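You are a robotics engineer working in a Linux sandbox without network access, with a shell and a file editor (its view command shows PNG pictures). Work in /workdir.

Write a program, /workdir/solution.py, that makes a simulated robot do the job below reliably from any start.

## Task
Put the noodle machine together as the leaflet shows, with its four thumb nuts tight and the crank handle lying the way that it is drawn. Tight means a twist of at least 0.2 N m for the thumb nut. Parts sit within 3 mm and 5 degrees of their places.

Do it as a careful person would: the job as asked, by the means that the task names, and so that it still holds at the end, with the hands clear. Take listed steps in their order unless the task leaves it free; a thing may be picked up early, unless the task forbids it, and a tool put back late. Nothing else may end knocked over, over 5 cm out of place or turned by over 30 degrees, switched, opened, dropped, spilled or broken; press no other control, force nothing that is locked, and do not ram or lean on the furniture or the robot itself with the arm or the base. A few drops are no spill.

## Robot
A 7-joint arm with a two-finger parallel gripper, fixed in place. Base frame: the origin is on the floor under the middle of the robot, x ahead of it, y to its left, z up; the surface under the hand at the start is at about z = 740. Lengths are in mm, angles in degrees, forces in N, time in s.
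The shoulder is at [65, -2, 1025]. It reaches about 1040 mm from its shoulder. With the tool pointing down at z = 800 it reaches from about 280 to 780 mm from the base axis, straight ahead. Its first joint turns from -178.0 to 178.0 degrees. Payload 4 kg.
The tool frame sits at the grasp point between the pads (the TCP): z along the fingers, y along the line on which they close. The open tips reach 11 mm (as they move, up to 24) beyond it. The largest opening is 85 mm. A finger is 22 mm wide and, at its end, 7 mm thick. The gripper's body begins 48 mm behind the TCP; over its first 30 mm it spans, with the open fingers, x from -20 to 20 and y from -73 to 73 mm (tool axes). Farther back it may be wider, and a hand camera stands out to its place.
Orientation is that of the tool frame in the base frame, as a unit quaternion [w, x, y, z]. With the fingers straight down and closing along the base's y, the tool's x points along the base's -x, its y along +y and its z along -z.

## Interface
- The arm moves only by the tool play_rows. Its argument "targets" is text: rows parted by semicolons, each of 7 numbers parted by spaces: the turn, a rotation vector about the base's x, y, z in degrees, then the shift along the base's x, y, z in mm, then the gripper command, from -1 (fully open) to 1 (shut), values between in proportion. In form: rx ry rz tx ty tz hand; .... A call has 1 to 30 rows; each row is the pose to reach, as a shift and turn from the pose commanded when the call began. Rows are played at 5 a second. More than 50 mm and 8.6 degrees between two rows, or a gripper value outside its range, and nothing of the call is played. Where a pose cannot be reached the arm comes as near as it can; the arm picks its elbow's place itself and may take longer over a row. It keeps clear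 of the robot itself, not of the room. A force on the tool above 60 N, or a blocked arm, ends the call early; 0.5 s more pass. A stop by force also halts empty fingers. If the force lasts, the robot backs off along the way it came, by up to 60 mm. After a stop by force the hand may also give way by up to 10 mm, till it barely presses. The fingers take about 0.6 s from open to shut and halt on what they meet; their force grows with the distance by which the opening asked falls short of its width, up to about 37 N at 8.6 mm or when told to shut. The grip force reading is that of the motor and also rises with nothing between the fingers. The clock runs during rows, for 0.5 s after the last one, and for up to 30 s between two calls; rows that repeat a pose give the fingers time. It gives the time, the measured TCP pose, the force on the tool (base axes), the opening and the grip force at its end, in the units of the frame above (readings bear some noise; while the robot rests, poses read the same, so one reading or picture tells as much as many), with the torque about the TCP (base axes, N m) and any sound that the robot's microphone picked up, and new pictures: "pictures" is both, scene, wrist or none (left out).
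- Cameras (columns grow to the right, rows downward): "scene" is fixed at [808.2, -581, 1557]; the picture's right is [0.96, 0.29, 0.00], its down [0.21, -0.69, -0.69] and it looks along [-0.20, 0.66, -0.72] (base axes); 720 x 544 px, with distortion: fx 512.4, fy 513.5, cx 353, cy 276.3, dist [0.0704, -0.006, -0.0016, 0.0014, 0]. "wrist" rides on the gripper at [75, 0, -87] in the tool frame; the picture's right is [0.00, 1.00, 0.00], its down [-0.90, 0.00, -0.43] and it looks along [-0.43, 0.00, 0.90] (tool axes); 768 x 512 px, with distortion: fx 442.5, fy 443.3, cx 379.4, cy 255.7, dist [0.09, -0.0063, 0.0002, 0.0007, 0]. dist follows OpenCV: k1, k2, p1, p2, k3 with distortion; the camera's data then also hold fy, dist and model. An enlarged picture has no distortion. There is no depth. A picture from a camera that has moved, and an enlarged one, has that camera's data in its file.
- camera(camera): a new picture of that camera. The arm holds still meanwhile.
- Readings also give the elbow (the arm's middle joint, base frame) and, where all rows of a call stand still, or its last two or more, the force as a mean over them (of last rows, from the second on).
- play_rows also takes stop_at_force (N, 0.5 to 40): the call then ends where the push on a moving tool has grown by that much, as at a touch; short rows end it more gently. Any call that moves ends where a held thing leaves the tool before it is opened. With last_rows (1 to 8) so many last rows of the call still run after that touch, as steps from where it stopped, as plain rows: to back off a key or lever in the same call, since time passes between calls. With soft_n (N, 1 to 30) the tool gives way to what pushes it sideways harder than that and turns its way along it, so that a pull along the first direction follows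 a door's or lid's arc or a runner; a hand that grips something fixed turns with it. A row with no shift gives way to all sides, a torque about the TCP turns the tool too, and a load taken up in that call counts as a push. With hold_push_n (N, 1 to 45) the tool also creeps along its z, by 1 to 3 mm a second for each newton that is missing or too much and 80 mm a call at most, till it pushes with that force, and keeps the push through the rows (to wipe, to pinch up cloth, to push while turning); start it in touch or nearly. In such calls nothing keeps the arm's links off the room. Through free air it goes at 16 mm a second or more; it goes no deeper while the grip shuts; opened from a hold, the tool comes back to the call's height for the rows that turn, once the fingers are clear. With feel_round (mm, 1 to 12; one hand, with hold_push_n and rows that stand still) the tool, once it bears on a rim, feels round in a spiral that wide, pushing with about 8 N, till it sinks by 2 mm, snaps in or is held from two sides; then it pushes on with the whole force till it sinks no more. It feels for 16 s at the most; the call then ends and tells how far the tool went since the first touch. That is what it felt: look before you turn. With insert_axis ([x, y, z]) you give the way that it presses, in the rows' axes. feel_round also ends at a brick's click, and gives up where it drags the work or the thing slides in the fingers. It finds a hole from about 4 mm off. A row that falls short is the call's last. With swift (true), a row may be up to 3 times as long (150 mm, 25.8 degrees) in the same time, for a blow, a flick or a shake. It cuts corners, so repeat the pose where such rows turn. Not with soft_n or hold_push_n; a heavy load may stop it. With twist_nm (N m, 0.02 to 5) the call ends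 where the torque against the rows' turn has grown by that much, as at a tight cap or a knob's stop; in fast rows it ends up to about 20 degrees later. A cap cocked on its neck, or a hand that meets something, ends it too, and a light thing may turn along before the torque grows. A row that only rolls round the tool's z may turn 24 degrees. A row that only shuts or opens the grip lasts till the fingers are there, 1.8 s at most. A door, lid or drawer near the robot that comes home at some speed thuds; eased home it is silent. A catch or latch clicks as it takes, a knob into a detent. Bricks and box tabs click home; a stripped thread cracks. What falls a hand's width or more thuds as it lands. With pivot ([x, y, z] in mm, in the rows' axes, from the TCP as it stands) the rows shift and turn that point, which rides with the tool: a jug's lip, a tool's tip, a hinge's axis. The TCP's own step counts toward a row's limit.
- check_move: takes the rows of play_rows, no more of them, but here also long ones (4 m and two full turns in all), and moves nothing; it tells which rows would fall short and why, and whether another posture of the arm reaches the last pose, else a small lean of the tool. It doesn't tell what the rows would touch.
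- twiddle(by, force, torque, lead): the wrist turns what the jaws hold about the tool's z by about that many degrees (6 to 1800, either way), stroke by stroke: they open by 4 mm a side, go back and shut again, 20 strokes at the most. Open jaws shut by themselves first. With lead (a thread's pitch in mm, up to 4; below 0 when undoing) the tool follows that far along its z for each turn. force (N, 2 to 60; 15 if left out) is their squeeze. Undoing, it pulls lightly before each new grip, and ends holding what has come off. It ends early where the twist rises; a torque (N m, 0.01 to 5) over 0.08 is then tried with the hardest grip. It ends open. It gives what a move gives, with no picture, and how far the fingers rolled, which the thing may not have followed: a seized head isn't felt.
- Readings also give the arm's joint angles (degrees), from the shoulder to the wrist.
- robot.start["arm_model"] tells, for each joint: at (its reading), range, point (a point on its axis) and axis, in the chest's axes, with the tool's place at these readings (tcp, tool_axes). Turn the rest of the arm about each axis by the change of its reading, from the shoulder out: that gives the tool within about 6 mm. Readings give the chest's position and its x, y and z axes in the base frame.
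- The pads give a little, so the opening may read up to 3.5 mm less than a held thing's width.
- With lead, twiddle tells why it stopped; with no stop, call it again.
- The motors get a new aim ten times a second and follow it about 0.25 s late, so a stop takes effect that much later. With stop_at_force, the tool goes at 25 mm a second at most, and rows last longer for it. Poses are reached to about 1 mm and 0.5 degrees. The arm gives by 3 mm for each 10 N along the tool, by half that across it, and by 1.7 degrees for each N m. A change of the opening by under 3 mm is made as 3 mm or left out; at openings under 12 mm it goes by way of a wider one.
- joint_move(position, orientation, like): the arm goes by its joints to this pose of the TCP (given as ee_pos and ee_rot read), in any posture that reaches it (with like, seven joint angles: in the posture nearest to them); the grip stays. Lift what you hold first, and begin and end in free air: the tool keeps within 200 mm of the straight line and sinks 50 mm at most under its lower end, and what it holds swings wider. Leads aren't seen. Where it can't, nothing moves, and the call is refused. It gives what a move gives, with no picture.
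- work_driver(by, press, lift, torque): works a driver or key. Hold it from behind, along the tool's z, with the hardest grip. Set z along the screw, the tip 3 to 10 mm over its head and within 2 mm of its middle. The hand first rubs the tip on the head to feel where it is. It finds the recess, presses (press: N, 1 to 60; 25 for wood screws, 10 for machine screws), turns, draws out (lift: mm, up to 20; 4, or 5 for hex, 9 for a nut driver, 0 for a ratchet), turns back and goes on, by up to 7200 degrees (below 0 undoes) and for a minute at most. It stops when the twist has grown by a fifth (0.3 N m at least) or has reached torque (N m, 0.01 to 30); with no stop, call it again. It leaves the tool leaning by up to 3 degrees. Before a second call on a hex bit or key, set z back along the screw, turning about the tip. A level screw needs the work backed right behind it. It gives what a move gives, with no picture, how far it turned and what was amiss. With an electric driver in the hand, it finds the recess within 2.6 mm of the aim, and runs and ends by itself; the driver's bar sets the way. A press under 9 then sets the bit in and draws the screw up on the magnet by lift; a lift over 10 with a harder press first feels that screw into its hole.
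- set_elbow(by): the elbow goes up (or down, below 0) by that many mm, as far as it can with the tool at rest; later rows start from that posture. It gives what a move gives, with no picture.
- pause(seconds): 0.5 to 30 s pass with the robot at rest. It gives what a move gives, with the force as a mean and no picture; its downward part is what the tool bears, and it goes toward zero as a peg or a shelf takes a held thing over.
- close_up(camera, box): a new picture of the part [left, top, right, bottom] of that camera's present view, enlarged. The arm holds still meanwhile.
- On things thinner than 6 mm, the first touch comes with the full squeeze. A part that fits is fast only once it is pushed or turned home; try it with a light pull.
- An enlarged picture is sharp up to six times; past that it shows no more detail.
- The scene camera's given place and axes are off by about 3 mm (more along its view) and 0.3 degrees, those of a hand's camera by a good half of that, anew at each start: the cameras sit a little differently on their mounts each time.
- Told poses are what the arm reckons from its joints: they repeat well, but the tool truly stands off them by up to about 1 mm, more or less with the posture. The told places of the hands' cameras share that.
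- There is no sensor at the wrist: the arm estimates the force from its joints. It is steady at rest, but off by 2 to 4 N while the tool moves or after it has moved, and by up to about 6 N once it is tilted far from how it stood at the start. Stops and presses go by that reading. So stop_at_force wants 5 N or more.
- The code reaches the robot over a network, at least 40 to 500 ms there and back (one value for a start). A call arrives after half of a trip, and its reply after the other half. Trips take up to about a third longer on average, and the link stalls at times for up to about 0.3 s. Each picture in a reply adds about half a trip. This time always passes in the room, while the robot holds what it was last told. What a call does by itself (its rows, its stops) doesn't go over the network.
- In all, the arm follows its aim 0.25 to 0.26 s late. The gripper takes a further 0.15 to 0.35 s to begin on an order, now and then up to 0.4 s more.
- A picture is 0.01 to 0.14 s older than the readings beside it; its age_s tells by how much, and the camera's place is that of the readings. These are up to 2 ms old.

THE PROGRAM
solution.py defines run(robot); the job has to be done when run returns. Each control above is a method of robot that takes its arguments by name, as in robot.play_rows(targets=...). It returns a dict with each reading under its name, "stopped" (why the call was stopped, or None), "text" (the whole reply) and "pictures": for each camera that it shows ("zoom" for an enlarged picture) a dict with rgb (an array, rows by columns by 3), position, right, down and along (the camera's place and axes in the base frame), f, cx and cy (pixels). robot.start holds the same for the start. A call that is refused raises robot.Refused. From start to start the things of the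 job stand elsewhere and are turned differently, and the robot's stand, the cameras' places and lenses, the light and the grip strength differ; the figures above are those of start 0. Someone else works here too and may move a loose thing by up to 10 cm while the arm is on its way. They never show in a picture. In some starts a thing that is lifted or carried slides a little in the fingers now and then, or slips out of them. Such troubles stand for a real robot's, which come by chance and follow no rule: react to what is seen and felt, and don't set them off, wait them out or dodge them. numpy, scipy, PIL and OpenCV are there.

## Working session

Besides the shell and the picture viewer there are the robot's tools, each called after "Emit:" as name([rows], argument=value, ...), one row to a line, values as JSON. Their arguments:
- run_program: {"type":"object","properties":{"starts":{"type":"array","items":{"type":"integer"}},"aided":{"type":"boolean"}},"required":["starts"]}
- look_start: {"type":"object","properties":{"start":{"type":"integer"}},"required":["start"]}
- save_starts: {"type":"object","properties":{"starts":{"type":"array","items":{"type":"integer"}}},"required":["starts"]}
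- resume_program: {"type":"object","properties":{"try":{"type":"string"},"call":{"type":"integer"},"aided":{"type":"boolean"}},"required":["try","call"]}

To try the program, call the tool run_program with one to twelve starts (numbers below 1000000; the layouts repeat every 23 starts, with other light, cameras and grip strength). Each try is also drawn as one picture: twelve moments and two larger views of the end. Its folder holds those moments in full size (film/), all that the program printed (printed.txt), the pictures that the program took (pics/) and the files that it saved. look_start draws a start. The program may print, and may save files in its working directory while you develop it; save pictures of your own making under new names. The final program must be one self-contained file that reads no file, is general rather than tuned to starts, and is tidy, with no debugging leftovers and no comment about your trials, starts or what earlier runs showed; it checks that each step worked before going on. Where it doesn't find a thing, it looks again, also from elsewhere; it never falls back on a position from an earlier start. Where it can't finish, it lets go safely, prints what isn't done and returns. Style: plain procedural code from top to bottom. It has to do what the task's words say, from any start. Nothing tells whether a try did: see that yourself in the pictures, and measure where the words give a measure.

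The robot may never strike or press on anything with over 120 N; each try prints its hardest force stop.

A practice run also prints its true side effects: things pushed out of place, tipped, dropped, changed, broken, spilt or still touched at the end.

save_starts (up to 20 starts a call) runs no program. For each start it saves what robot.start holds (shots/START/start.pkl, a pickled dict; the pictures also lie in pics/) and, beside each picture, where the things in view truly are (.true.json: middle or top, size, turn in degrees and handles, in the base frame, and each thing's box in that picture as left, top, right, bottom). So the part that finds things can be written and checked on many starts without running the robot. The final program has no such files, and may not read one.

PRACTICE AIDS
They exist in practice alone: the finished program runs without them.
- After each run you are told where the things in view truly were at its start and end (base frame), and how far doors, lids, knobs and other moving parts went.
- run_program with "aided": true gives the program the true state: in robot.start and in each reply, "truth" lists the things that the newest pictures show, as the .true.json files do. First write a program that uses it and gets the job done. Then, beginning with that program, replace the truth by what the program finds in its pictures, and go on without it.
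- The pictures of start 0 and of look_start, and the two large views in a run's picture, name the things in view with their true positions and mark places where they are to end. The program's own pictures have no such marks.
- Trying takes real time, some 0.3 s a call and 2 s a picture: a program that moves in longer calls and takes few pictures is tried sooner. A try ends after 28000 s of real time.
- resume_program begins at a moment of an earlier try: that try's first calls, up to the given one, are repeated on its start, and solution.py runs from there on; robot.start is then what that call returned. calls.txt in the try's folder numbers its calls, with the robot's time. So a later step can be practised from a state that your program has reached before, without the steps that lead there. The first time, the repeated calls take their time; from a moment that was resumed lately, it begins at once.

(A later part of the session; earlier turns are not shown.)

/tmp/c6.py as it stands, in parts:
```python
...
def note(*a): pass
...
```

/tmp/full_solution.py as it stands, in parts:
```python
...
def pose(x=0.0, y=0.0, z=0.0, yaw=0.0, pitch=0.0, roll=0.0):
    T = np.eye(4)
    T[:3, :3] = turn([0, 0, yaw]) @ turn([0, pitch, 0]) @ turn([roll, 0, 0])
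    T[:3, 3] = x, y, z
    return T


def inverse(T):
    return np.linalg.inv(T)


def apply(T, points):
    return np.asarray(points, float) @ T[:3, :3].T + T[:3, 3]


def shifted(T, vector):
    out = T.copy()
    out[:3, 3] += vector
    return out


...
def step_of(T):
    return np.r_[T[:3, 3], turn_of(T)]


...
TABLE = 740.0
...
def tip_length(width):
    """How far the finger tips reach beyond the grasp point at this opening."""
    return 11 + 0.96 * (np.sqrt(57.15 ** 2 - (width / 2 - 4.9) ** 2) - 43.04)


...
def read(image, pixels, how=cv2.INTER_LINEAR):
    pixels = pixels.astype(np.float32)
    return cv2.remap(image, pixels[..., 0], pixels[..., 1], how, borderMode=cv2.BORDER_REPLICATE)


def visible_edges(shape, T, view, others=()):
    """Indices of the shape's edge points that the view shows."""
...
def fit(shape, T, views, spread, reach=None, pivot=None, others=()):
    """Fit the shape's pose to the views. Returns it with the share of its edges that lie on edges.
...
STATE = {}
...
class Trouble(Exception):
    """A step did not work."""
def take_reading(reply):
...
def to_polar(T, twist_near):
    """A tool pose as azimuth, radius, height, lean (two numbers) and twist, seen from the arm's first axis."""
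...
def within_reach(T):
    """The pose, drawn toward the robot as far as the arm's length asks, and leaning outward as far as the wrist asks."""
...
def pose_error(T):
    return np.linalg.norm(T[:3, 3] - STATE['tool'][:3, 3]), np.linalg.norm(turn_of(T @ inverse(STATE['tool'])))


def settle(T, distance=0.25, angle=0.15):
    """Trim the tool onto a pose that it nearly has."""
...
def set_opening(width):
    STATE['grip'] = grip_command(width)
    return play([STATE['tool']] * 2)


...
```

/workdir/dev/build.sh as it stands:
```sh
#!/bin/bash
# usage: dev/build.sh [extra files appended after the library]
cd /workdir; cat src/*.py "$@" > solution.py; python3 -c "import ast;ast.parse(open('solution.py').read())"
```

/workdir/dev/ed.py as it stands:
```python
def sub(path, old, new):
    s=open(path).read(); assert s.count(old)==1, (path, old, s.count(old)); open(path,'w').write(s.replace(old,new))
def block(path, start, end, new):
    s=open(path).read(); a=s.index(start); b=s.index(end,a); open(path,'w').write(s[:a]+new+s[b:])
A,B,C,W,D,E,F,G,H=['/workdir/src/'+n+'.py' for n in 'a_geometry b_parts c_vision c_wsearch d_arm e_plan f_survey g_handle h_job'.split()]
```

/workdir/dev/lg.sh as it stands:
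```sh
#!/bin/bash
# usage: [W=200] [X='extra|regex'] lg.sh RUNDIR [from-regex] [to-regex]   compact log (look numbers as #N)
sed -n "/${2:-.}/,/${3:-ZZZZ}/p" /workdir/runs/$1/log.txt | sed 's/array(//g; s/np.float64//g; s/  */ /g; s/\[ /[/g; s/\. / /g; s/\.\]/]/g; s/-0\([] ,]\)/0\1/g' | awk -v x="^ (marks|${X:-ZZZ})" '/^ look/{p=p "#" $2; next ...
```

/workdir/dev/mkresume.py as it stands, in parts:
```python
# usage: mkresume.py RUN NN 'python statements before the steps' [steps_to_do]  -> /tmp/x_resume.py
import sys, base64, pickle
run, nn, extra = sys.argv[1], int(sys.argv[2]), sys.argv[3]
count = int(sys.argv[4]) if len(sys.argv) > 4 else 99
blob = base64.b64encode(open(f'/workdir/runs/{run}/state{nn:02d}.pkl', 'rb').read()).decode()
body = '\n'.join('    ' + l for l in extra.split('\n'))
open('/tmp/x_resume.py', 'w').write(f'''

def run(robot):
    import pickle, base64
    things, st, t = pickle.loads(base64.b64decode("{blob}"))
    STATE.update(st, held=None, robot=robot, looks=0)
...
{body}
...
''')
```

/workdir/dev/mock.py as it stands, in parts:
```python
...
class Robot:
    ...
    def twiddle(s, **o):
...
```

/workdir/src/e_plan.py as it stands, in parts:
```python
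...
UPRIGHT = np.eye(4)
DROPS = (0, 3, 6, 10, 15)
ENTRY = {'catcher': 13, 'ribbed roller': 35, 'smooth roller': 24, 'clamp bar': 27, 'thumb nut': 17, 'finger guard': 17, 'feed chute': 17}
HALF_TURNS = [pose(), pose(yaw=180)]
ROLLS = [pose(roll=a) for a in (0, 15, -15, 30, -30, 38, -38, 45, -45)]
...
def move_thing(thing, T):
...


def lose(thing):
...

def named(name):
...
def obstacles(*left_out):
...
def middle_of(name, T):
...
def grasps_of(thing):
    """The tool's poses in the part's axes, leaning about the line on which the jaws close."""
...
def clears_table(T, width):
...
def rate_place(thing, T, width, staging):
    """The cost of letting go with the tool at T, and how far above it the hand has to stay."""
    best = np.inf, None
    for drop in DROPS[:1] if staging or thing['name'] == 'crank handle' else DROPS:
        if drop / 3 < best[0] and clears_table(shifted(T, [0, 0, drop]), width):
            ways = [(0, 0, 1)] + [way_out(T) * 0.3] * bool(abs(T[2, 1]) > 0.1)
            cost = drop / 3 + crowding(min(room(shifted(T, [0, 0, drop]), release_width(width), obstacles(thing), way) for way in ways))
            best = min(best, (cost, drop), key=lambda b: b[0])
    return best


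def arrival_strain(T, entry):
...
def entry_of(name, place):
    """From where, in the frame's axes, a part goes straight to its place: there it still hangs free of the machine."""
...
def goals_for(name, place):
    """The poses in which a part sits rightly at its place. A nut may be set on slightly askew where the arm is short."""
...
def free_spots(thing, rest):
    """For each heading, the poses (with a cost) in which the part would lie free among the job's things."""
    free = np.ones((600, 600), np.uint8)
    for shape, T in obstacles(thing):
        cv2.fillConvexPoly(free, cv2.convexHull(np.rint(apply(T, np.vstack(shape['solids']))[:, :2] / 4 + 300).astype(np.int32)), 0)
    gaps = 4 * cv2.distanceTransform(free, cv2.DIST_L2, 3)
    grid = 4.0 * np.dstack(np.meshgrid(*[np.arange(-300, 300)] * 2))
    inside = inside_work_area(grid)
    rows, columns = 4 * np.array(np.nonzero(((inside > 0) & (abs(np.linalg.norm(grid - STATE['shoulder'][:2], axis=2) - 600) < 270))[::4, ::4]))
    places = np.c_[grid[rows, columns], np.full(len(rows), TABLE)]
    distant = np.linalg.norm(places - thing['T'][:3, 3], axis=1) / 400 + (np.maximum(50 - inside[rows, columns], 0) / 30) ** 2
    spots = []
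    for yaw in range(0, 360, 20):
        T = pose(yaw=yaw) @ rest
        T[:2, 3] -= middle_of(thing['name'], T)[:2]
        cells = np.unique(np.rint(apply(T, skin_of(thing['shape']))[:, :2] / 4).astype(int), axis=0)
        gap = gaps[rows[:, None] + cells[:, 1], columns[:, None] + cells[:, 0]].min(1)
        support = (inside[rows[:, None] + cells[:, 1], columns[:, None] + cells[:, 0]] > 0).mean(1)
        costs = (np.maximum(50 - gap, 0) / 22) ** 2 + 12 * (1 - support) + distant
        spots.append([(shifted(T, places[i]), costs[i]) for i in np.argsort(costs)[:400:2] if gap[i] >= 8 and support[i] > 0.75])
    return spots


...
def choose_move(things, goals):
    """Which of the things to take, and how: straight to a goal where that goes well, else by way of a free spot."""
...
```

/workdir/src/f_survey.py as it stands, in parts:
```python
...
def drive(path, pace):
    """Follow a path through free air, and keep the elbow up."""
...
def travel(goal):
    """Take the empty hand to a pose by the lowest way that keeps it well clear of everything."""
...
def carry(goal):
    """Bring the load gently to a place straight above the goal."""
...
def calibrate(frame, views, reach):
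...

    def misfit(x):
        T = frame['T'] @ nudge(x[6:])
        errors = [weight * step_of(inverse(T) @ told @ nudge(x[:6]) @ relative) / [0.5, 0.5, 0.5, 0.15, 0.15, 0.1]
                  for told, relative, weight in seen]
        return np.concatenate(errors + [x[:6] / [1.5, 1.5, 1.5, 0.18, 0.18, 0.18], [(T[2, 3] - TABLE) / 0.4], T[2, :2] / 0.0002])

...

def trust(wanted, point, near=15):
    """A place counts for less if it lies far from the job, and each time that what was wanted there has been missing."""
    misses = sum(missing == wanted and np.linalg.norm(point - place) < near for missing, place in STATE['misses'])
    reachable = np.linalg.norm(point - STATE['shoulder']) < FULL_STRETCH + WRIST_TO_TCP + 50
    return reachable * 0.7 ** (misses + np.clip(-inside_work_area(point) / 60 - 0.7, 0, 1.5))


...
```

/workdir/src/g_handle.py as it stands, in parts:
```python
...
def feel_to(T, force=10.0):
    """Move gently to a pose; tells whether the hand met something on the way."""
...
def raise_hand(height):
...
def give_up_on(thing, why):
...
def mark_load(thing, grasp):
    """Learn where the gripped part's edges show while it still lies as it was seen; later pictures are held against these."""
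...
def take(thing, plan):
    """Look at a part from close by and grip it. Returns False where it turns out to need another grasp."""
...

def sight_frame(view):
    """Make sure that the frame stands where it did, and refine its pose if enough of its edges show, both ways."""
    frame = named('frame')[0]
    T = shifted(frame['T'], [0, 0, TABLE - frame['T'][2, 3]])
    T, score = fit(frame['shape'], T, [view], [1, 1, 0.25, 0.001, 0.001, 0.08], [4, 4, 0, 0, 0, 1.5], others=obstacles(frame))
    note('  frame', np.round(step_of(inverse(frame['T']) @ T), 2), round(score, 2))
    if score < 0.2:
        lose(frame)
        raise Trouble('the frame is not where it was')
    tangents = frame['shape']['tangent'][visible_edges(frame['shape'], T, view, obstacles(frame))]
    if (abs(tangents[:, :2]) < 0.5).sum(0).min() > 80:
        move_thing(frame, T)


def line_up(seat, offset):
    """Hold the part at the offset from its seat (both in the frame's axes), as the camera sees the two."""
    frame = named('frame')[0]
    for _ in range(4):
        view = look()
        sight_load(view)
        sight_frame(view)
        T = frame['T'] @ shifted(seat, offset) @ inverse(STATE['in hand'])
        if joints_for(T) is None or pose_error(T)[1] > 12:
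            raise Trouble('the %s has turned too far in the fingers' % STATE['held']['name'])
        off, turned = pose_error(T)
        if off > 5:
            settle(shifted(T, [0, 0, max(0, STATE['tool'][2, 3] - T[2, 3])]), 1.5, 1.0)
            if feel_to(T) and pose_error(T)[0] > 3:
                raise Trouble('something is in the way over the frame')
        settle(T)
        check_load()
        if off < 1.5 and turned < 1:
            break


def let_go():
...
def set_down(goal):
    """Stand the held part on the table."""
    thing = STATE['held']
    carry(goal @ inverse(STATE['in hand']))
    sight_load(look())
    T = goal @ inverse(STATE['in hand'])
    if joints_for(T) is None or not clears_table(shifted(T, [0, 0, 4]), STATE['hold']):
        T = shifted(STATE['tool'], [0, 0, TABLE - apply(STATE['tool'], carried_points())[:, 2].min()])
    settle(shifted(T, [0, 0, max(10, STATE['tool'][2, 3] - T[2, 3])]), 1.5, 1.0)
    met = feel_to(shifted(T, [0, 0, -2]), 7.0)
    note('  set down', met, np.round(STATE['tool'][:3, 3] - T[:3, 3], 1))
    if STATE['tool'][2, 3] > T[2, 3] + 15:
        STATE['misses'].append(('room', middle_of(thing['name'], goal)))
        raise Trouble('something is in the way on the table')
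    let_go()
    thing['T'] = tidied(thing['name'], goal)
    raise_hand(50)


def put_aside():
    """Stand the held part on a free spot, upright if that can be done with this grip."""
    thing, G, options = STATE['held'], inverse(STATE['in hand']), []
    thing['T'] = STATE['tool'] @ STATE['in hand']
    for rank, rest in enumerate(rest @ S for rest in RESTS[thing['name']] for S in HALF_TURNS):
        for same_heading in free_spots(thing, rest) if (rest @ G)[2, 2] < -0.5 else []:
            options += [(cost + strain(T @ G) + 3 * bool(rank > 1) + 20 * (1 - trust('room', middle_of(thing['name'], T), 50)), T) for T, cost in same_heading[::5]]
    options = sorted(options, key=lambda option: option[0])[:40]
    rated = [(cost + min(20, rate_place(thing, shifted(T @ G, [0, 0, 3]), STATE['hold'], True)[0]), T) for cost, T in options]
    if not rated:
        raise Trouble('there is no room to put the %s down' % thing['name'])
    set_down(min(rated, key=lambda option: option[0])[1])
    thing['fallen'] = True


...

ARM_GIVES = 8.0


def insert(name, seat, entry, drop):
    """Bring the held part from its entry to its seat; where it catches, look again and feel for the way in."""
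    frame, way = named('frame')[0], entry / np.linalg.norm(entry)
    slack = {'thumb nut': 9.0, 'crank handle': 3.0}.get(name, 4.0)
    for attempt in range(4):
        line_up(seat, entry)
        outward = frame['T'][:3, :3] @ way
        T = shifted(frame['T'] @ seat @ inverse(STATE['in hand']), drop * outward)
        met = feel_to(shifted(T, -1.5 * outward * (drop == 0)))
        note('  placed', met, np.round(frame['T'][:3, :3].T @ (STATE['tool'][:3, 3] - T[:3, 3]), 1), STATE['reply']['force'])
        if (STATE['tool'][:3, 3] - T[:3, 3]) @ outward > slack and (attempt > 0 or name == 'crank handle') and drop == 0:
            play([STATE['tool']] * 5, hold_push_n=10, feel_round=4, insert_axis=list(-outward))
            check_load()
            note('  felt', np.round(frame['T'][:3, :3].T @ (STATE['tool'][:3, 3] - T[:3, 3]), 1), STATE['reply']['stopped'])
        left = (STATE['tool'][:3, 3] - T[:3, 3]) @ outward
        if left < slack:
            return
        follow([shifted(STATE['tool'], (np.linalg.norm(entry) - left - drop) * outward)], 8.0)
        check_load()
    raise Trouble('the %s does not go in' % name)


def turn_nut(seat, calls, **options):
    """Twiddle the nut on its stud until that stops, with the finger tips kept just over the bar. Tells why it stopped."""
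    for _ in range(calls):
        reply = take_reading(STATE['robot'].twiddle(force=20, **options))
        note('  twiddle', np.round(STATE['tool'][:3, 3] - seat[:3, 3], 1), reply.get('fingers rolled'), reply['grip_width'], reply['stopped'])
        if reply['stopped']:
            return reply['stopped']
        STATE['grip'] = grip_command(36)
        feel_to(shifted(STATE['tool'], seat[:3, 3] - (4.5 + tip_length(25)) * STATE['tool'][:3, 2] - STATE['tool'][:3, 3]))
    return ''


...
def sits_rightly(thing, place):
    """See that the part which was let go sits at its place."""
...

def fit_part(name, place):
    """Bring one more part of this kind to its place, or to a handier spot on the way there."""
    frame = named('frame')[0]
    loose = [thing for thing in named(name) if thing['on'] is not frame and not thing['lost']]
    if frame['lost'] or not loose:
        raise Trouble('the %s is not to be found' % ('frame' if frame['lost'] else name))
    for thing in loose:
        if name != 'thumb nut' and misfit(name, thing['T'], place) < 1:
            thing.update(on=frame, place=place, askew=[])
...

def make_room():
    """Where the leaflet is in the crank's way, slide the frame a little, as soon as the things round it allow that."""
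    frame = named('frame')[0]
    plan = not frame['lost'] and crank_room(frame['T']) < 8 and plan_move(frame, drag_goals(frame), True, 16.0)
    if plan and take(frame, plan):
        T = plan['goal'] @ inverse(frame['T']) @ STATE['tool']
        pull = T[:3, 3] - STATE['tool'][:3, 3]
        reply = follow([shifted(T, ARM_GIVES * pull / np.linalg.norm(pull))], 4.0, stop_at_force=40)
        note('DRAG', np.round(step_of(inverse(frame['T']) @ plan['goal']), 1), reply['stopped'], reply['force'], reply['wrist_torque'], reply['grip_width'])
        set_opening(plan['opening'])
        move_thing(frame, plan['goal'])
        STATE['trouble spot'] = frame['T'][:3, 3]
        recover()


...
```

```bash
cd /workdir && export OMP_NUM_THREADS=1 OPENBLAS_NUM_THREADS=1
python3 - <<'E'
exec(open('/workdir/dev/ed.py').read())
# drops
sub(E, "DROPS = (0, 3, 6, 10, 15)\n", "DROPS = (0, 3, 6, 10, 15)\nMOST_DROP = {'crank handle': 0, 'thumb nut': 0, 'finger guard': 3, 'feed chute': 3}\n")
sub(E, """    best = np.inf, None
    for drop in DROPS[:1] if staging or thing['name'] == 'crank handle' else DROPS:
        if drop / 3 < best[0] and clears_table(shifted(T, [0, 0, drop]), width):""",
"""    best, most = (np.inf, None), 0 if staging else MOST_DROP.get(thing['name'], DROPS[-1])
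    for drop in DROPS:
        if drop <= most and drop / 3 < best[0] and clears_table(shifted(T, [0, 0, drop]), width):""")
# spots that did not work
sub(E, """    spots = []
    for yaw in range(0, 360, 20):""", """    distant += sum(4 * (np.linalg.norm(places - place, axis=1) < 60) for missing, place in STATE['misses'] if missing == 'room')
    spots = []
    for yaw in range(0, 360, 20):""")
sub(G, '''    """Stand the held part on the table."""
    thing = STATE['held']
''', '''    """Stand the held part on the table. The spot counts as blocked unless the part gets there."""
    thing = STATE['held']
    STATE['misses'].append(('room', middle_of(thing['name'], goal)))
''')
sub(G, """        STATE['misses'].append(('room', middle_of(thing['name'], goal)))
        raise Trouble('something is in the way on the table')
    let_go()
""", """        raise Trouble('something is in the way on the table')
    STATE['misses'].pop()
    let_go()
""")
sub(G, " + 3 * bool(rank > 1) + 20 * (1 - trust('room', middle_of(thing['name'], T), 50)), T)", " + 3 * bool(rank > 1), T)")
sub(F, "def trust(wanted, point, near=15):", "def trust(wanted, point):")
sub(F, "np.linalg.norm(point - place) < near for", "np.linalg.norm(point - place) < 15 for")
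block(G, "def sight_frame(", "def line_up(", '''def sight_frame(view):
    """Where the view shows the frame, make sure that it stands where it did; refine its pose if edges show both ways."""
    frame = named('frame')[0]
    T = shifted(frame['T'], [0, 0, TABLE - frame['T'][2, 3]])
    T, score = fit(frame['shape'], T, [view], [1, 1, 0.25, 0.001, 0.001, 0.08], [4, 4, 0, 0, 0, 1.5], others=obstacles(frame))
    tangents = frame['shape']['tangent'][visible_edges(frame['shape'], T, view, obstacles(frame))]
    note('  frame', np.round(step_of(inverse(frame['T']) @ T), 2), len(tangents), round(score, 2))
    if score < 0.2 and len(tangents) > 150:
        raise Trouble('the frame is not where it was')
    if score > 0.2 and (abs(tangents[:, :2]) < 0.5).sum(0).min() > 80:
        move_thing(frame, T)


''')
block(G, "def turn_nut(", "def misfit(", '''def straddle(seat):
    """Set the open fingers round the nut, their tips just over the bar, and turn back the wrist that the strokes wind up."""
    set_opening(NUT_OPENING)
    tool = STATE['tool']
    wound = to_polar(tool, STATE['reply']['joint angles'][6])[5] - 45
    drive([tool @ pose(yaw=share * wound) for share in (0.25, 0.5, 0.75, 1)], 10.0)
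    tool = STATE['tool']
    feel_to(shifted(tool, seat[:3, 3] - (4.5 + tip_length(25)) * tool[:3, 2] - tool[:3, 3]))


def screw_down(nut, seat):
    """Twiddle a nut that sits on its stud until it is tight. One that does not take the thread is drawn off again."""
    STATE['held'] = None
    nut.update(T=seat, lost=False)
    for _ in range(7):
        straddle(seat)
        reply = take_reading(STATE['robot'].twiddle(by=1800, force=20, torque=0.35, lead=1.0))
        note('  twiddle', np.round(STATE['tool'][:3, 3] - seat[:3, 3], 1), np.round(reply['joint angles']), reply.get('fingers rolled'), reply['grip_width'], reply['stopped'])
        twist = re.search(r'at about ([\\d.]+) N m', reply['stopped'] or '')
        if 'rose to the torque' in (reply['stopped'] or '') or twist and float(twist.group(1)) >= 0.27:
            set_opening(NUT_OPENING)
            return
        if np.linalg.norm(STATE['tool'][:2, 3] - seat[:2, 3]) > 6 or STATE['width'] < 20:
            break
    else:
        straddle(seat)
        set_opening(0)
        nut['T'] = shifted(seat, [0, 0, THREAD])
        mark_load(nut, {'G': inverse(nut['T']) @ STATE['tool']})
        if not feel_to(shifted(STATE['tool'], [0, 0, 20]), 12.0):
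            raise Trouble('the thumb nut does not take the thread')
    STATE['held'] = None
    set_opening(NUT_OPENING)
    lose(nut)
    raise Trouble('the thumb nut is not tight')


def return_to_nut(nut, place):
    """Bring the open fingers down round a nut that already sits on its stud."""
    G = grasps_of(nut)[0]['G']
    T = min(goals_for('thumb nut', place), key=lambda goal: goal[1] + arrival_strain(goal[0] @ G, goal[2]))[0] @ G
    travel(within_reach(shifted(T, [0, 0, 60])))
    set_opening(NUT_OPENING + 4)
    settle(within_reach(shifted(T, [0, 0, 25])))
    if feel_to(T) and pose_error(T)[0] > 5:
        give_up_on(nut, 'the fingers met something at the thumb nut')


''')
sub(G, "ARM_GIVES = 8.0\n", "ARM_GIVES = 8.0\nNUT_OPENING = 38.0\nTHREAD = 6.0\n")
sub(G, "{'thumb nut': 9.0, 'crank handle': 3.0}", "{'thumb nut': THREAD + 3, 'crank handle': 3.0}")
block(G, "def fit_part(", "def make_room(", '''def lies_at(thing, place):
    """Whether a part that was thought loose is at the place; a nut may still stand anywhere on its thread."""
    heights = (0, THREAD / 2, THREAD, 1.5 * THREAD) if thing['name'] == 'thumb nut' else (0,)
    return any(misfit(thing['name'], shifted(thing['T'], [0, 0, -height]), place) < 1 for height in heights)


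def finish(thing, place, seat):
    """Tighten a nut or let go of any other part, take the hand away, and see that the part sits rightly."""
    frame = named('frame')[0]
    if thing['name'] == 'thumb nut':
        seat = pose(*place)
        screw_down(thing, frame['T'] @ seat)
    else:
        let_go()
    thing.update(T=frame['T'] @ seat, on=frame, place=place, askew=[])
    raise_hand(60)
    if not sits_rightly(thing, place):
        lose(thing)
        raise Trouble('the %s does not sit rightly' % thing['name'])


def fit_part(name, place):
    """Bring one more part of this kind to its place, or to a handier spot on the way there."""
    frame = named('frame')[0]
    loose = [thing for thing in named(name) if thing['on'] is not frame and not thing['lost']]
    if frame['lost'] or not loose:
        raise Trouble('the %s is not to be found' % ('frame' if frame['lost'] else name))
    for thing in loose:
        if lies_at(thing, place):
            if name == 'thumb nut':
                return_to_nut(thing, place)
                finish(thing, place, pose(*place))
            thing.update(on=frame, place=place, askew=[])
            return
    thing, plan = choose_move(loose, goals_for(name, place))
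    if plan is None:
        give_up_on(loose[0], 'there is no way to bring the %s to its place' % name)
    note('STEP', name, place, 'staging %s cost %.1f drop %d opening %d width %.1f' % tuple(plan[k] for k in ('staging', 'total', 'drop', 'opening', 'width')), 'lean %d' % np.degrees(np.arccos(-(thing['T'] @ plan['G'])[2, 2] * 0.99999)), np.round(thing['T'][:3, 3]), np.round(thing['T'][2, :3], 1), '->', np.round(plan['goal'][2, :3], 1), 't=%.0f' % STATE['reply']['time'])
    STATE['trouble spot'] = thing['T'][:3, 3]
    seat, entry = inverse(frame['T']) @ plan['goal'], entry_of(name, place)
    if not take(thing, plan):
        return
    mark_load(thing, plan)
    if plan['staging']:
        set_down(plan['goal'])
        return
    carry(frame['T'] @ shifted(seat, entry + [0, 0, 15]) @ inverse(STATE['in hand']))
    STATE['trouble spot'] = apply(frame['T'], place)
    insert(name, seat, entry, plan['drop'])
    finish(thing, place, seat)


''')
E
grep -n "n *= *twiddle\|def twiddle" -A5 dev/mock.py | head; grep -n "'STEP\|^STEP" runs/025_start50/log.txt | sed -n 12,16p | cut -c1-150; ls runs/025_start50/*.pkl | tail -3
```

```text
80:    def twiddle(s, **o):
81-        s.turns += 1
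82-        if s.held: s.release()
83-        s.width = 38.0
84-        return s.reply('the twist at the wrist rose to the torque asked for' if s.turns % 3 == 0 else None, **{'fingers rolled': 750.0})
85-    def set_elbow(s, **o): return s.reply()
257:STEP clamp bar (75, 0, 111) staging False cost 4.4 drop 6 opening 39 width 19.8 lean 32 [918.  40. 740.] [0. 0. 1.] -> [-0. -0.  1.] t=571
278:STEP thumb nut (-75, -24.5, 121) staging False cost 0.0 drop 0 opening 45 width 25.3 lean 0 [421. 202. 740.] [ 0. -0.  1.] -> [0. 0. 1.] t=610
302:STEP thumb nut (-75, 24.5, 121) staging False cost 0.0 drop 0 opening 45 width 25.3 lean 0 [480. 176. 740.] [ 0. -0.  1.] -> [0. 0. 1.] t=903
325:STEP thumb nut (75, -24.5, 121) staging False cost 0.0 drop 0 opening 45 width 25.3 lean 0 [327. 368. 740.] [ 0. -0.  1.] -> [0. 0. 1.] t=1134
357:STEP thumb nut (75, -24.5, 121) staging False cost 1.1 drop 0 opening 45 width 25.3 lean 0 [559. 123. 740.] [ 0. -0.  1.] -> [-0. -0.  1.] t=1654
runs/025_start50/state12.pkl
runs/025_start50/state13.pkl
runs/025_start50/state14.pkl
```

```bash
cd /workdir && export OMP_NUM_THREADS=1 OPENBLAS_NUM_THREADS=1
dev/build.sh; timeout 400 python3 dev/mock.py 4 13 ; grep -E "TROUBLE|twiddle" /tmp/mock4/log.txt | head -8 | cut -c1-200
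python3 dev/mkresume.py 025_start50 13 "nut = min(named('thumb nut'), key=lambda t: np.linalg.norm(t['T'][:2, 3] - [327, 368]))
nut.update(T=named('frame')[0]['T'] @ pose(*STEPS[13][1]), lost=True)
STATE['grip'] = grip_command(38)
recover()" && dev/build.sh /tmp/x_resume.py
```

```text
   mock: contact ['smooth roller'] guarded [533. 358. 846.]
The noodle machine is put together.
mock 4 placed 14 of 14 144s
  twiddle [-0.  -0.  28.6] [45. 42.  0. 74.  0. 64. 45.] 750.0 38.0 None
  twiddle [-0.  -0.  28.6] [45. 42.  0. 74.  0. 64. 45.] 750.0 38.0 None
  twiddle [-0.  -0.  28.6] [45. 42.  0. 74.  0. 64. 45.] 750.0 38.0 the twist at the wrist rose to the torque asked for
  twiddle [ 0.   0.  28.6] [45. 49.  0. 61.  0. 71. 45.] 750.0 38.0 None
  twiddle [ 0.   0.  28.6] [45. 49.  0. 61.  0. 71. 45.] 750.0 38.0 None
  twiddle [ 0.   0.  28.6] [45. 49.  0. 61.  0. 71. 45.] 750.0 38.0 the twist at the wrist rose to the torque asked for
```

Emit:
resume_program(try="025_start50", call=430)

```text
start 50: the program ran to its end; ended at 2104 s after 166 calls; force stops 0; side effects: none; picture: runs/027_start50/film.png
truly, at the start (base frame, mm): noodle machine frame middle [535.0, 341.0, 806.0], turned -45.0 degrees; bearing block middle [489.0, 117.0, 759.0], turned 117.0 degrees; bearing block middle [656.0, 27.0, 759.0], turned 33.0 degrees; bearing block middle [692.0, -101.0, 759.0], turned -120.0 degrees; bearing block middle [669.0, -35.0, 759.0], turned 108.0 degrees; smooth roller middle [199.0, 460.0, 764.0], turned 34.0 degrees; ribbed roller middle [309.0, 535.0, 762.0], turned -147.0 degrees; clamp bar middle [654.0, 153.0, 745.0], turned -94.0 degrees; smooth roller middle [257.0, 497.0, 764.0], turned 34.0 degrees; ribbed roller middle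 [356.0, 566.0, 762.0], turned -147.0 degrees; clamp bar middle [922.0, 42.0, 745.0], turned 105.0 degrees; noodle catcher middle [772.0, 96.0, 758.0], turned -45.0 degrees; finger guard middle [587.0, 642.0, 752.0], turned 140.0 degrees; feed chute middle [834.0, 163.0, 752.0], turned -45.0 degrees; crank handle middle [705.0, 249.0, 749.0], turned -131.0 degrees; thumb nut middle [479.0, 176.0, 747.0], turned -169.0 degrees
truly, at the end (base frame, mm): noodle machine frame middle [535.0, 341.0, 806.0], turned -45.0 degrees; bearing block middle [584.0, 308.0, 830.0], turned 135.0 degrees; bearing block middle [583.0, 308.0, 791.0], turned 135.0 degrees; bearing block middle [477.0, 414.0, 791.0], turned -45.0 degrees; bearing block middle [477.0, 415.0, 830.0], turned 135.0 degrees; smooth roller middle [533.0, 358.0, 798.0], turned 46.0 degrees; ribbed roller middle [471.0, 303.0, 788.0], turned -135.0 degrees; clamp bar middle [477.0, 414.0, 856.0], turned 135.0 degrees; smooth roller middle [533.0, 358.0, 837.0], turned 46.0 degrees; ribbed roller middle [489.0, 321.0, 788.0], turned 45.0 degrees; clamp bar middle [583.0, 308.0, 856.0], turned 135.0 degrees; noodle catcher middle [474.0, 304.0, 772.0], turned -45.0 degrees; finger guard middle [459.0, 290.0, 826.0], turned 135.0 degrees; feed chute middle [581.0, 412.0, 822.0], turned -45.0 degrees; crank handle middle [614.0, 231.0, 795.0], turned -45.0 degrees; thumb nut middle [495.0, 431.0, 868.0], turned 140.0 degrees
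```

```bash
cd /workdir
W=170 dev/lg.sh 027_start50 | grep -vE "load|rival|low route" | head -70; cat runs/027_start50/printed.txt
```

```text
#1#2#3 review frame [-0.2 0.3 0 0 0 0 ] 0.43
 fallen thumb nut [(0.52, 567, 290, 869, 1.0, 'askew'), (0.52, 567, 290, 869, 1.0, 'askew'), (0.33, 723, 385, 775, -0.5, 'askew'), (0.26, 715, 372, 754, -0.4, 'askew'), (
 review crank handle [-0.3 -0.3 0.1 0 0 0.2] 0.41
 twiddle [0.4 1.3 28.5] [48 48 37 70 -29 70 -165] 770.0 38.4 None
 twiddle [-0.2 1.1 28.2] [48 47 37 71 -28 69 -164] 770.0 37.9 None
 twiddle [-0.6 -0.3 28.7] [26 44 -6 70 5 65 -8] 45.0 38.4 the twist at the wrist rose to the torque asked for
#4 frame [0.28 -0.43 -0.22 0 0 0.02] 680 0.47
 check [0.1 0.1 0.2 -0.1 0 0 ] 0.45 misfit 0.09
STEP thumb nut (75, 24.5, 121) staging False cost 0.0 drop 0 opening 45 width 25.3 lean 0 [559 123 740] [0 0 1] -> [0 0 1] t=1513
 sight thumb nut [-0.9 0 0 0 0 -0.1] 0.57
 down False [-0.4 0 -0.5 -0.2 0 0.1]
 closed 25.2 27.0 [-0.1 0.4 0.4 -0.2 0 0.1] [1.2, -1.3, -0.4] t=1529.1
#6 gripped [0 0.2 -0.4 0.2 0 -0.1] 0.55
 frame [-0.15 0.06 0.19 0 0 -0.03] 1051 0.45
 frame [-0.35 -0.09 0.12 0 0 0.04] 924 0.46
 placed True [-0.4 -0.4 6.3] [0.9, -0.6, -0.5]
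 twiddle [0.3 0 26.9] [44 53 32 56 -26 76 -161] 940.0 37.7 None
 twiddle [-0.7 -0.1 26.6] [44 53 32 58 -25 75 -162] 940.0 38.4 None
 twiddle [-1.1 1.2 27.7] [40 52 20 56 -16 74 -110] 700.0 39.1 None
 twiddle [-1 0.5 27.7] [35 51 8 56 -6 73 -61] 469.0 39.1 None
 twiddle [-0.5 0.4 28.1] [37 52 15 55 -11 74 -88] 649.0 39.1 None
 twiddle [-0.3 0.2 28.8] [38 52 18 55 -13 75 -100] 289.0 38.4 the twist at the wrist rose to the torque asked for
#9 frame [0.34 0.22 -0.06 0 0 -0.05] 1149 0.46
 check [0 -0.3 0.3 0.1 0 0 ] 0.51 misfit 0.15
STEP finger guard (0, -100, 74) staging False cost 1.4 drop 0 opening 37 width 17.6 lean 31 [588 641 740] [0 0 1] -> [0 0 1] t=1980
 sight finger guard [0.2 -0.2 0.1 0 0 -0.3] 0.71
 down False [0 0.2 0.1 -0.2 0 0.1]
 closed 17.5 27.1 [0.1 -0.2 0 0 0 -0.2] [0.4, 0.2, 0.4] t=1998.7
#11 gripped [0.2 0.1 0.1 0.1 0 0 ] 0.64
 frame [0.11 0.08 -0.28 0 0 0.04] 373 0.41
 frame [-0.49 -0.09 0.25 0 0 0 ] 338 0.42
 frame [0.29 0.41 -0.27 0 0 0.03] 324 0.42
 placed False [0.1 0.7 0 ] [0.6, -0.8, 3.5]
#15 frame [0.04 -0.22 0.1 0 0 -0.04] 564 0.43
 check [0.6 -0.1 1.5 0 0.2 -0.1] 0.63 misfit 0.53
STEP feed chute (0, 72, 70) staging False cost 2.6 drop 0 opening 24 width 4.0 lean 16 [835 163 740] [0 0 1] -> [0 0 1] t=2028
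 sight feed chute [-0.1 0.2 0.1 0 0 0 ] 0.65
 down False [-0.3 0.2 0.5 0.3 0.2 0.3]
 closed 4.1 23.7 [-0.4 0.4 0.5 0.3 0.2 -0.2] [-0.2, -1.4, 1.9] t=2044.5
#17 gripped [-0.1 0.3 -0.7 -0.3 -0.2 0 ] 0.52
 frame [-0.19 -0.23 0.12 0 0 0 ] 279 0.43
 frame [2.6 -0.39 0.16 0 0 -0.05] 202 0.48
 placed False [-0.4 0.6 0.8] [0.3, -1.1, 3.3]
#20 frame [0.11 0.13 0.14 0 0 0.07] 369 0.43
 check [0 -0.5 0.7 0.6 0.3 0.1] 0.61 misfit 0.30
STEP crank handle (128, 0, 49) staging False cost 0.4 drop 0 opening 27 width 7.9 lean 15 [745 245 740] [0 0 1] -> [0 0 1] t=2066
 sight crank handle [-0.3 0.3 0 0 0 0.2] 0.46
 down False [-0.3 0.1 -0.2 -0.1 0 0.1]
 closed 7.9 27.2 [0 0.2 -0.8 0.1 -0.1 0.2] [0.3, -0.5, 0.2] t=2084.0
#22 gripped [0 0.1 0.8 -0.2 0.1 0 ] 0.51
 frame [-0.03 -0.35 -0.23 0 0 0.06] 341 0.43
 frame [-0.2 -0.08 -0.08 0 0 0.05] 284 0.41
 placed False [0.2 -0.5 -0.1] [2.5, -2.8, -2.2]
#25 frame [0.66 0.42 0.49 0 0 -0.17] 335 0.49
 check [0.7 0.6 0 4.5 -0.1 -0.2] 0.56 misfit 0.37
```

```bash
cd /workdir && export OMP_NUM_THREADS=1 OPENBLAS_NUM_THREADS=1
python3 dev/mkresume.py 025_start50 13 "seat = named('frame')[0]['T'] @ pose(*STEPS[13][1])
STATE['grip'] = grip_command(38)
for torque, by in ((0.28, 1800), (0.28, 1800), (0.28, 1800), (0.25, 1800), (0.31, 400), (0.35, 400), (0.5, 400), (0.28, 90), (0.28, 1800)):
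    straddle(seat)
    t = STATE['reply']['time']
    reply = take_reading(robot.twiddle(by=by, force=20, torque=torque, lead=1.0))
    print(torque, by, '%.0f s' % (reply['time'] - t), np.round(reply['joint angles']), reply['wrist_torque'], reply.get('fingers rolled'), reply.get('strokes'), reply['stopped'], [l for l in reply['text'].split(chr(10)) if l.split(':')[0] not in ('time', 'ee_pos', 'ee_rot', 'force', 'mean force', 'wrist_torque', 'grip_width', 'gripper_force', 'joint angles', 'elbow', 'chest position', 'chest axes', 'fingers rolled', 'strokes', 'stopped')])" 0 && dev/build.sh /tmp/x_resume.py
```

```text
(no output)
```

Emit:
resume_program(try="025_start50", call=430)

```text
start 50: the program ran to its end; ended at 1569 s after 41 calls; force stops 0; side effects: none; picture: runs/028_start50/film.png
truly, at the start (base frame, mm): noodle machine frame middle [535.0, 341.0, 806.0], turned -45.0 degrees; bearing block middle [489.0, 117.0, 759.0], turned 117.0 degrees; bearing block middle [656.0, 27.0, 759.0], turned 33.0 degrees; bearing block middle [692.0, -101.0, 759.0], turned -120.0 degrees; bearing block middle [669.0, -35.0, 759.0], turned 108.0 degrees; smooth roller middle [199.0, 460.0, 764.0], turned 34.0 degrees; ribbed roller middle [309.0, 535.0, 762.0], turned -147.0 degrees; clamp bar middle [654.0, 153.0, 745.0], turned -94.0 degrees; smooth roller middle [257.0, 497.0, 764.0], turned 34.0 degrees; ribbed roller middle [356.0, 566.0, 762.0], turned -147.0 degrees; clamp bar middle [922.0, 42.0, 745.0], turned 105.0 degrees; noodle catcher middle [772.0, 96.0, 758.0], turned -45.0 degrees; finger guard middle [587.0, 642.0, 752.0], turned 140.0 degrees; feed chute middle [834.0, 163.0, 752.0], turned -45.0 degrees; crank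 handle middle [705.0, 249.0, 749.0], turned -131.0 degrees; thumb nut middle [479.0, 176.0, 747.0], turned -169.0 degrees
truly, at the end (base frame, mm): noodle machine frame middle [535.0, 341.0, 806.0], turned -45.0 degrees; bearing block middle [584.0, 308.0, 830.0], turned 135.0 degrees; bearing block middle [583.0, 308.0, 791.0], turned 135.0 degrees; bearing block middle [477.0, 414.0, 791.0], turned -45.0 degrees; bearing block middle [477.0, 414.0, 830.0], turned 135.0 degrees; smooth roller middle [533.0, 358.0, 798.0], turned 46.0 degrees; ribbed roller middle [471.0, 303.0, 788.0], turned -135.0 degrees; clamp bar middle [477.0, 414.0, 856.0], turned 135.0 degrees; smooth roller middle [533.0, 358.0, 837.0], turned 46.0 degrees; ribbed roller middle [489.0, 321.0, 788.0], turned 45.0 degrees; clamp bar middle [583.0, 308.0, 856.0], turned 135.0 degrees; noodle catcher middle [474.0, 304.0, 772.0], turned -45.0 degrees; finger guard middle [587.0, 642.0, 752.0], turned 140.0 degrees; feed chute middle [834.0, 163.0, 752.0], turned -45.0 degrees; crank handle middle [705.0, 249.0, 749.0], turned -131.0 degrees; thumb nut middle [495.0, 431.0, 868.0], turned 140.0 degrees
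0.28 1800 32 s [ 38.  44.  14.  70. -10.  66. -79.] [0.15, -0.11, -0.14] 346.0 4 the twist at the wrist rose to the torque asked for []
0.28 1800 12 s [ 23.  45. -15.  70.  12.  66.  24.] [0.04, 0.07, -0.31] 11.0 2 the twist at the wrist rose to the torque asked for []
0.28 1800 12 s [ 22.  45. -15.  69.  12.  66.  25.] [-0.01, -0.19, -0.3] 11.0 2 the twist at the wrist rose to the torque asked for []
0.25 1800 12 s [ 22.  46. -15.  69.  12.  67.  25.] [-0.13, -0.03, -0.34] 2.0 2 the twist at the wrist rose to the torque asked for []
0.31 400 45 s [  49.   48.   38.   71.  -29.   70. -168.] [-0.04, -0.02, -0.17] 400.0 6 None []
0.35 400 28 s [  48.   47.   35.   71.  -26.   69. -157.] [0.23, 0.02, -0.15] 400.0 3 None []
0.5 400 25 s [  48.   47.   36.   71.  -26.   69. -157.] [0.09, 0.21, -0.16] 400.0 3 None []
0.28 90 23 s [ 31.  44.   2.  70.  -1.  66. -36.] [0.02, -0.22, -0.21] 67.0 4 the twist at the wrist rose to the torque asked for []
0.28 1800 13 s [ 24.  46. -13.  69.  11.  67.  19.] [0.07, -0.1, -0.22] 17.0 2 the twist at the wrist rose to the torque asked for []
```

```bash
cd /workdir; wc -l src/*.py; cat dev/build.sh
```

```text
   217 src/a_geometry.py
   128 src/b_parts.py
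   166 src/c_vision.py
   152 src/c_wsearch.py
   157 src/d_arm.py
   380 src/e_plan.py
   404 src/f_survey.py
   368 src/g_handle.py
    59 src/h_job.py
    20 src/z_dev.py
  2051 total
#!/bin/bash
# usage: dev/build.sh [extra files appended after the library]
cd /workdir; cat src/*.py "$@" > solution.py; python3 -c "import ast;ast.parse(open('solution.py').read())"
```

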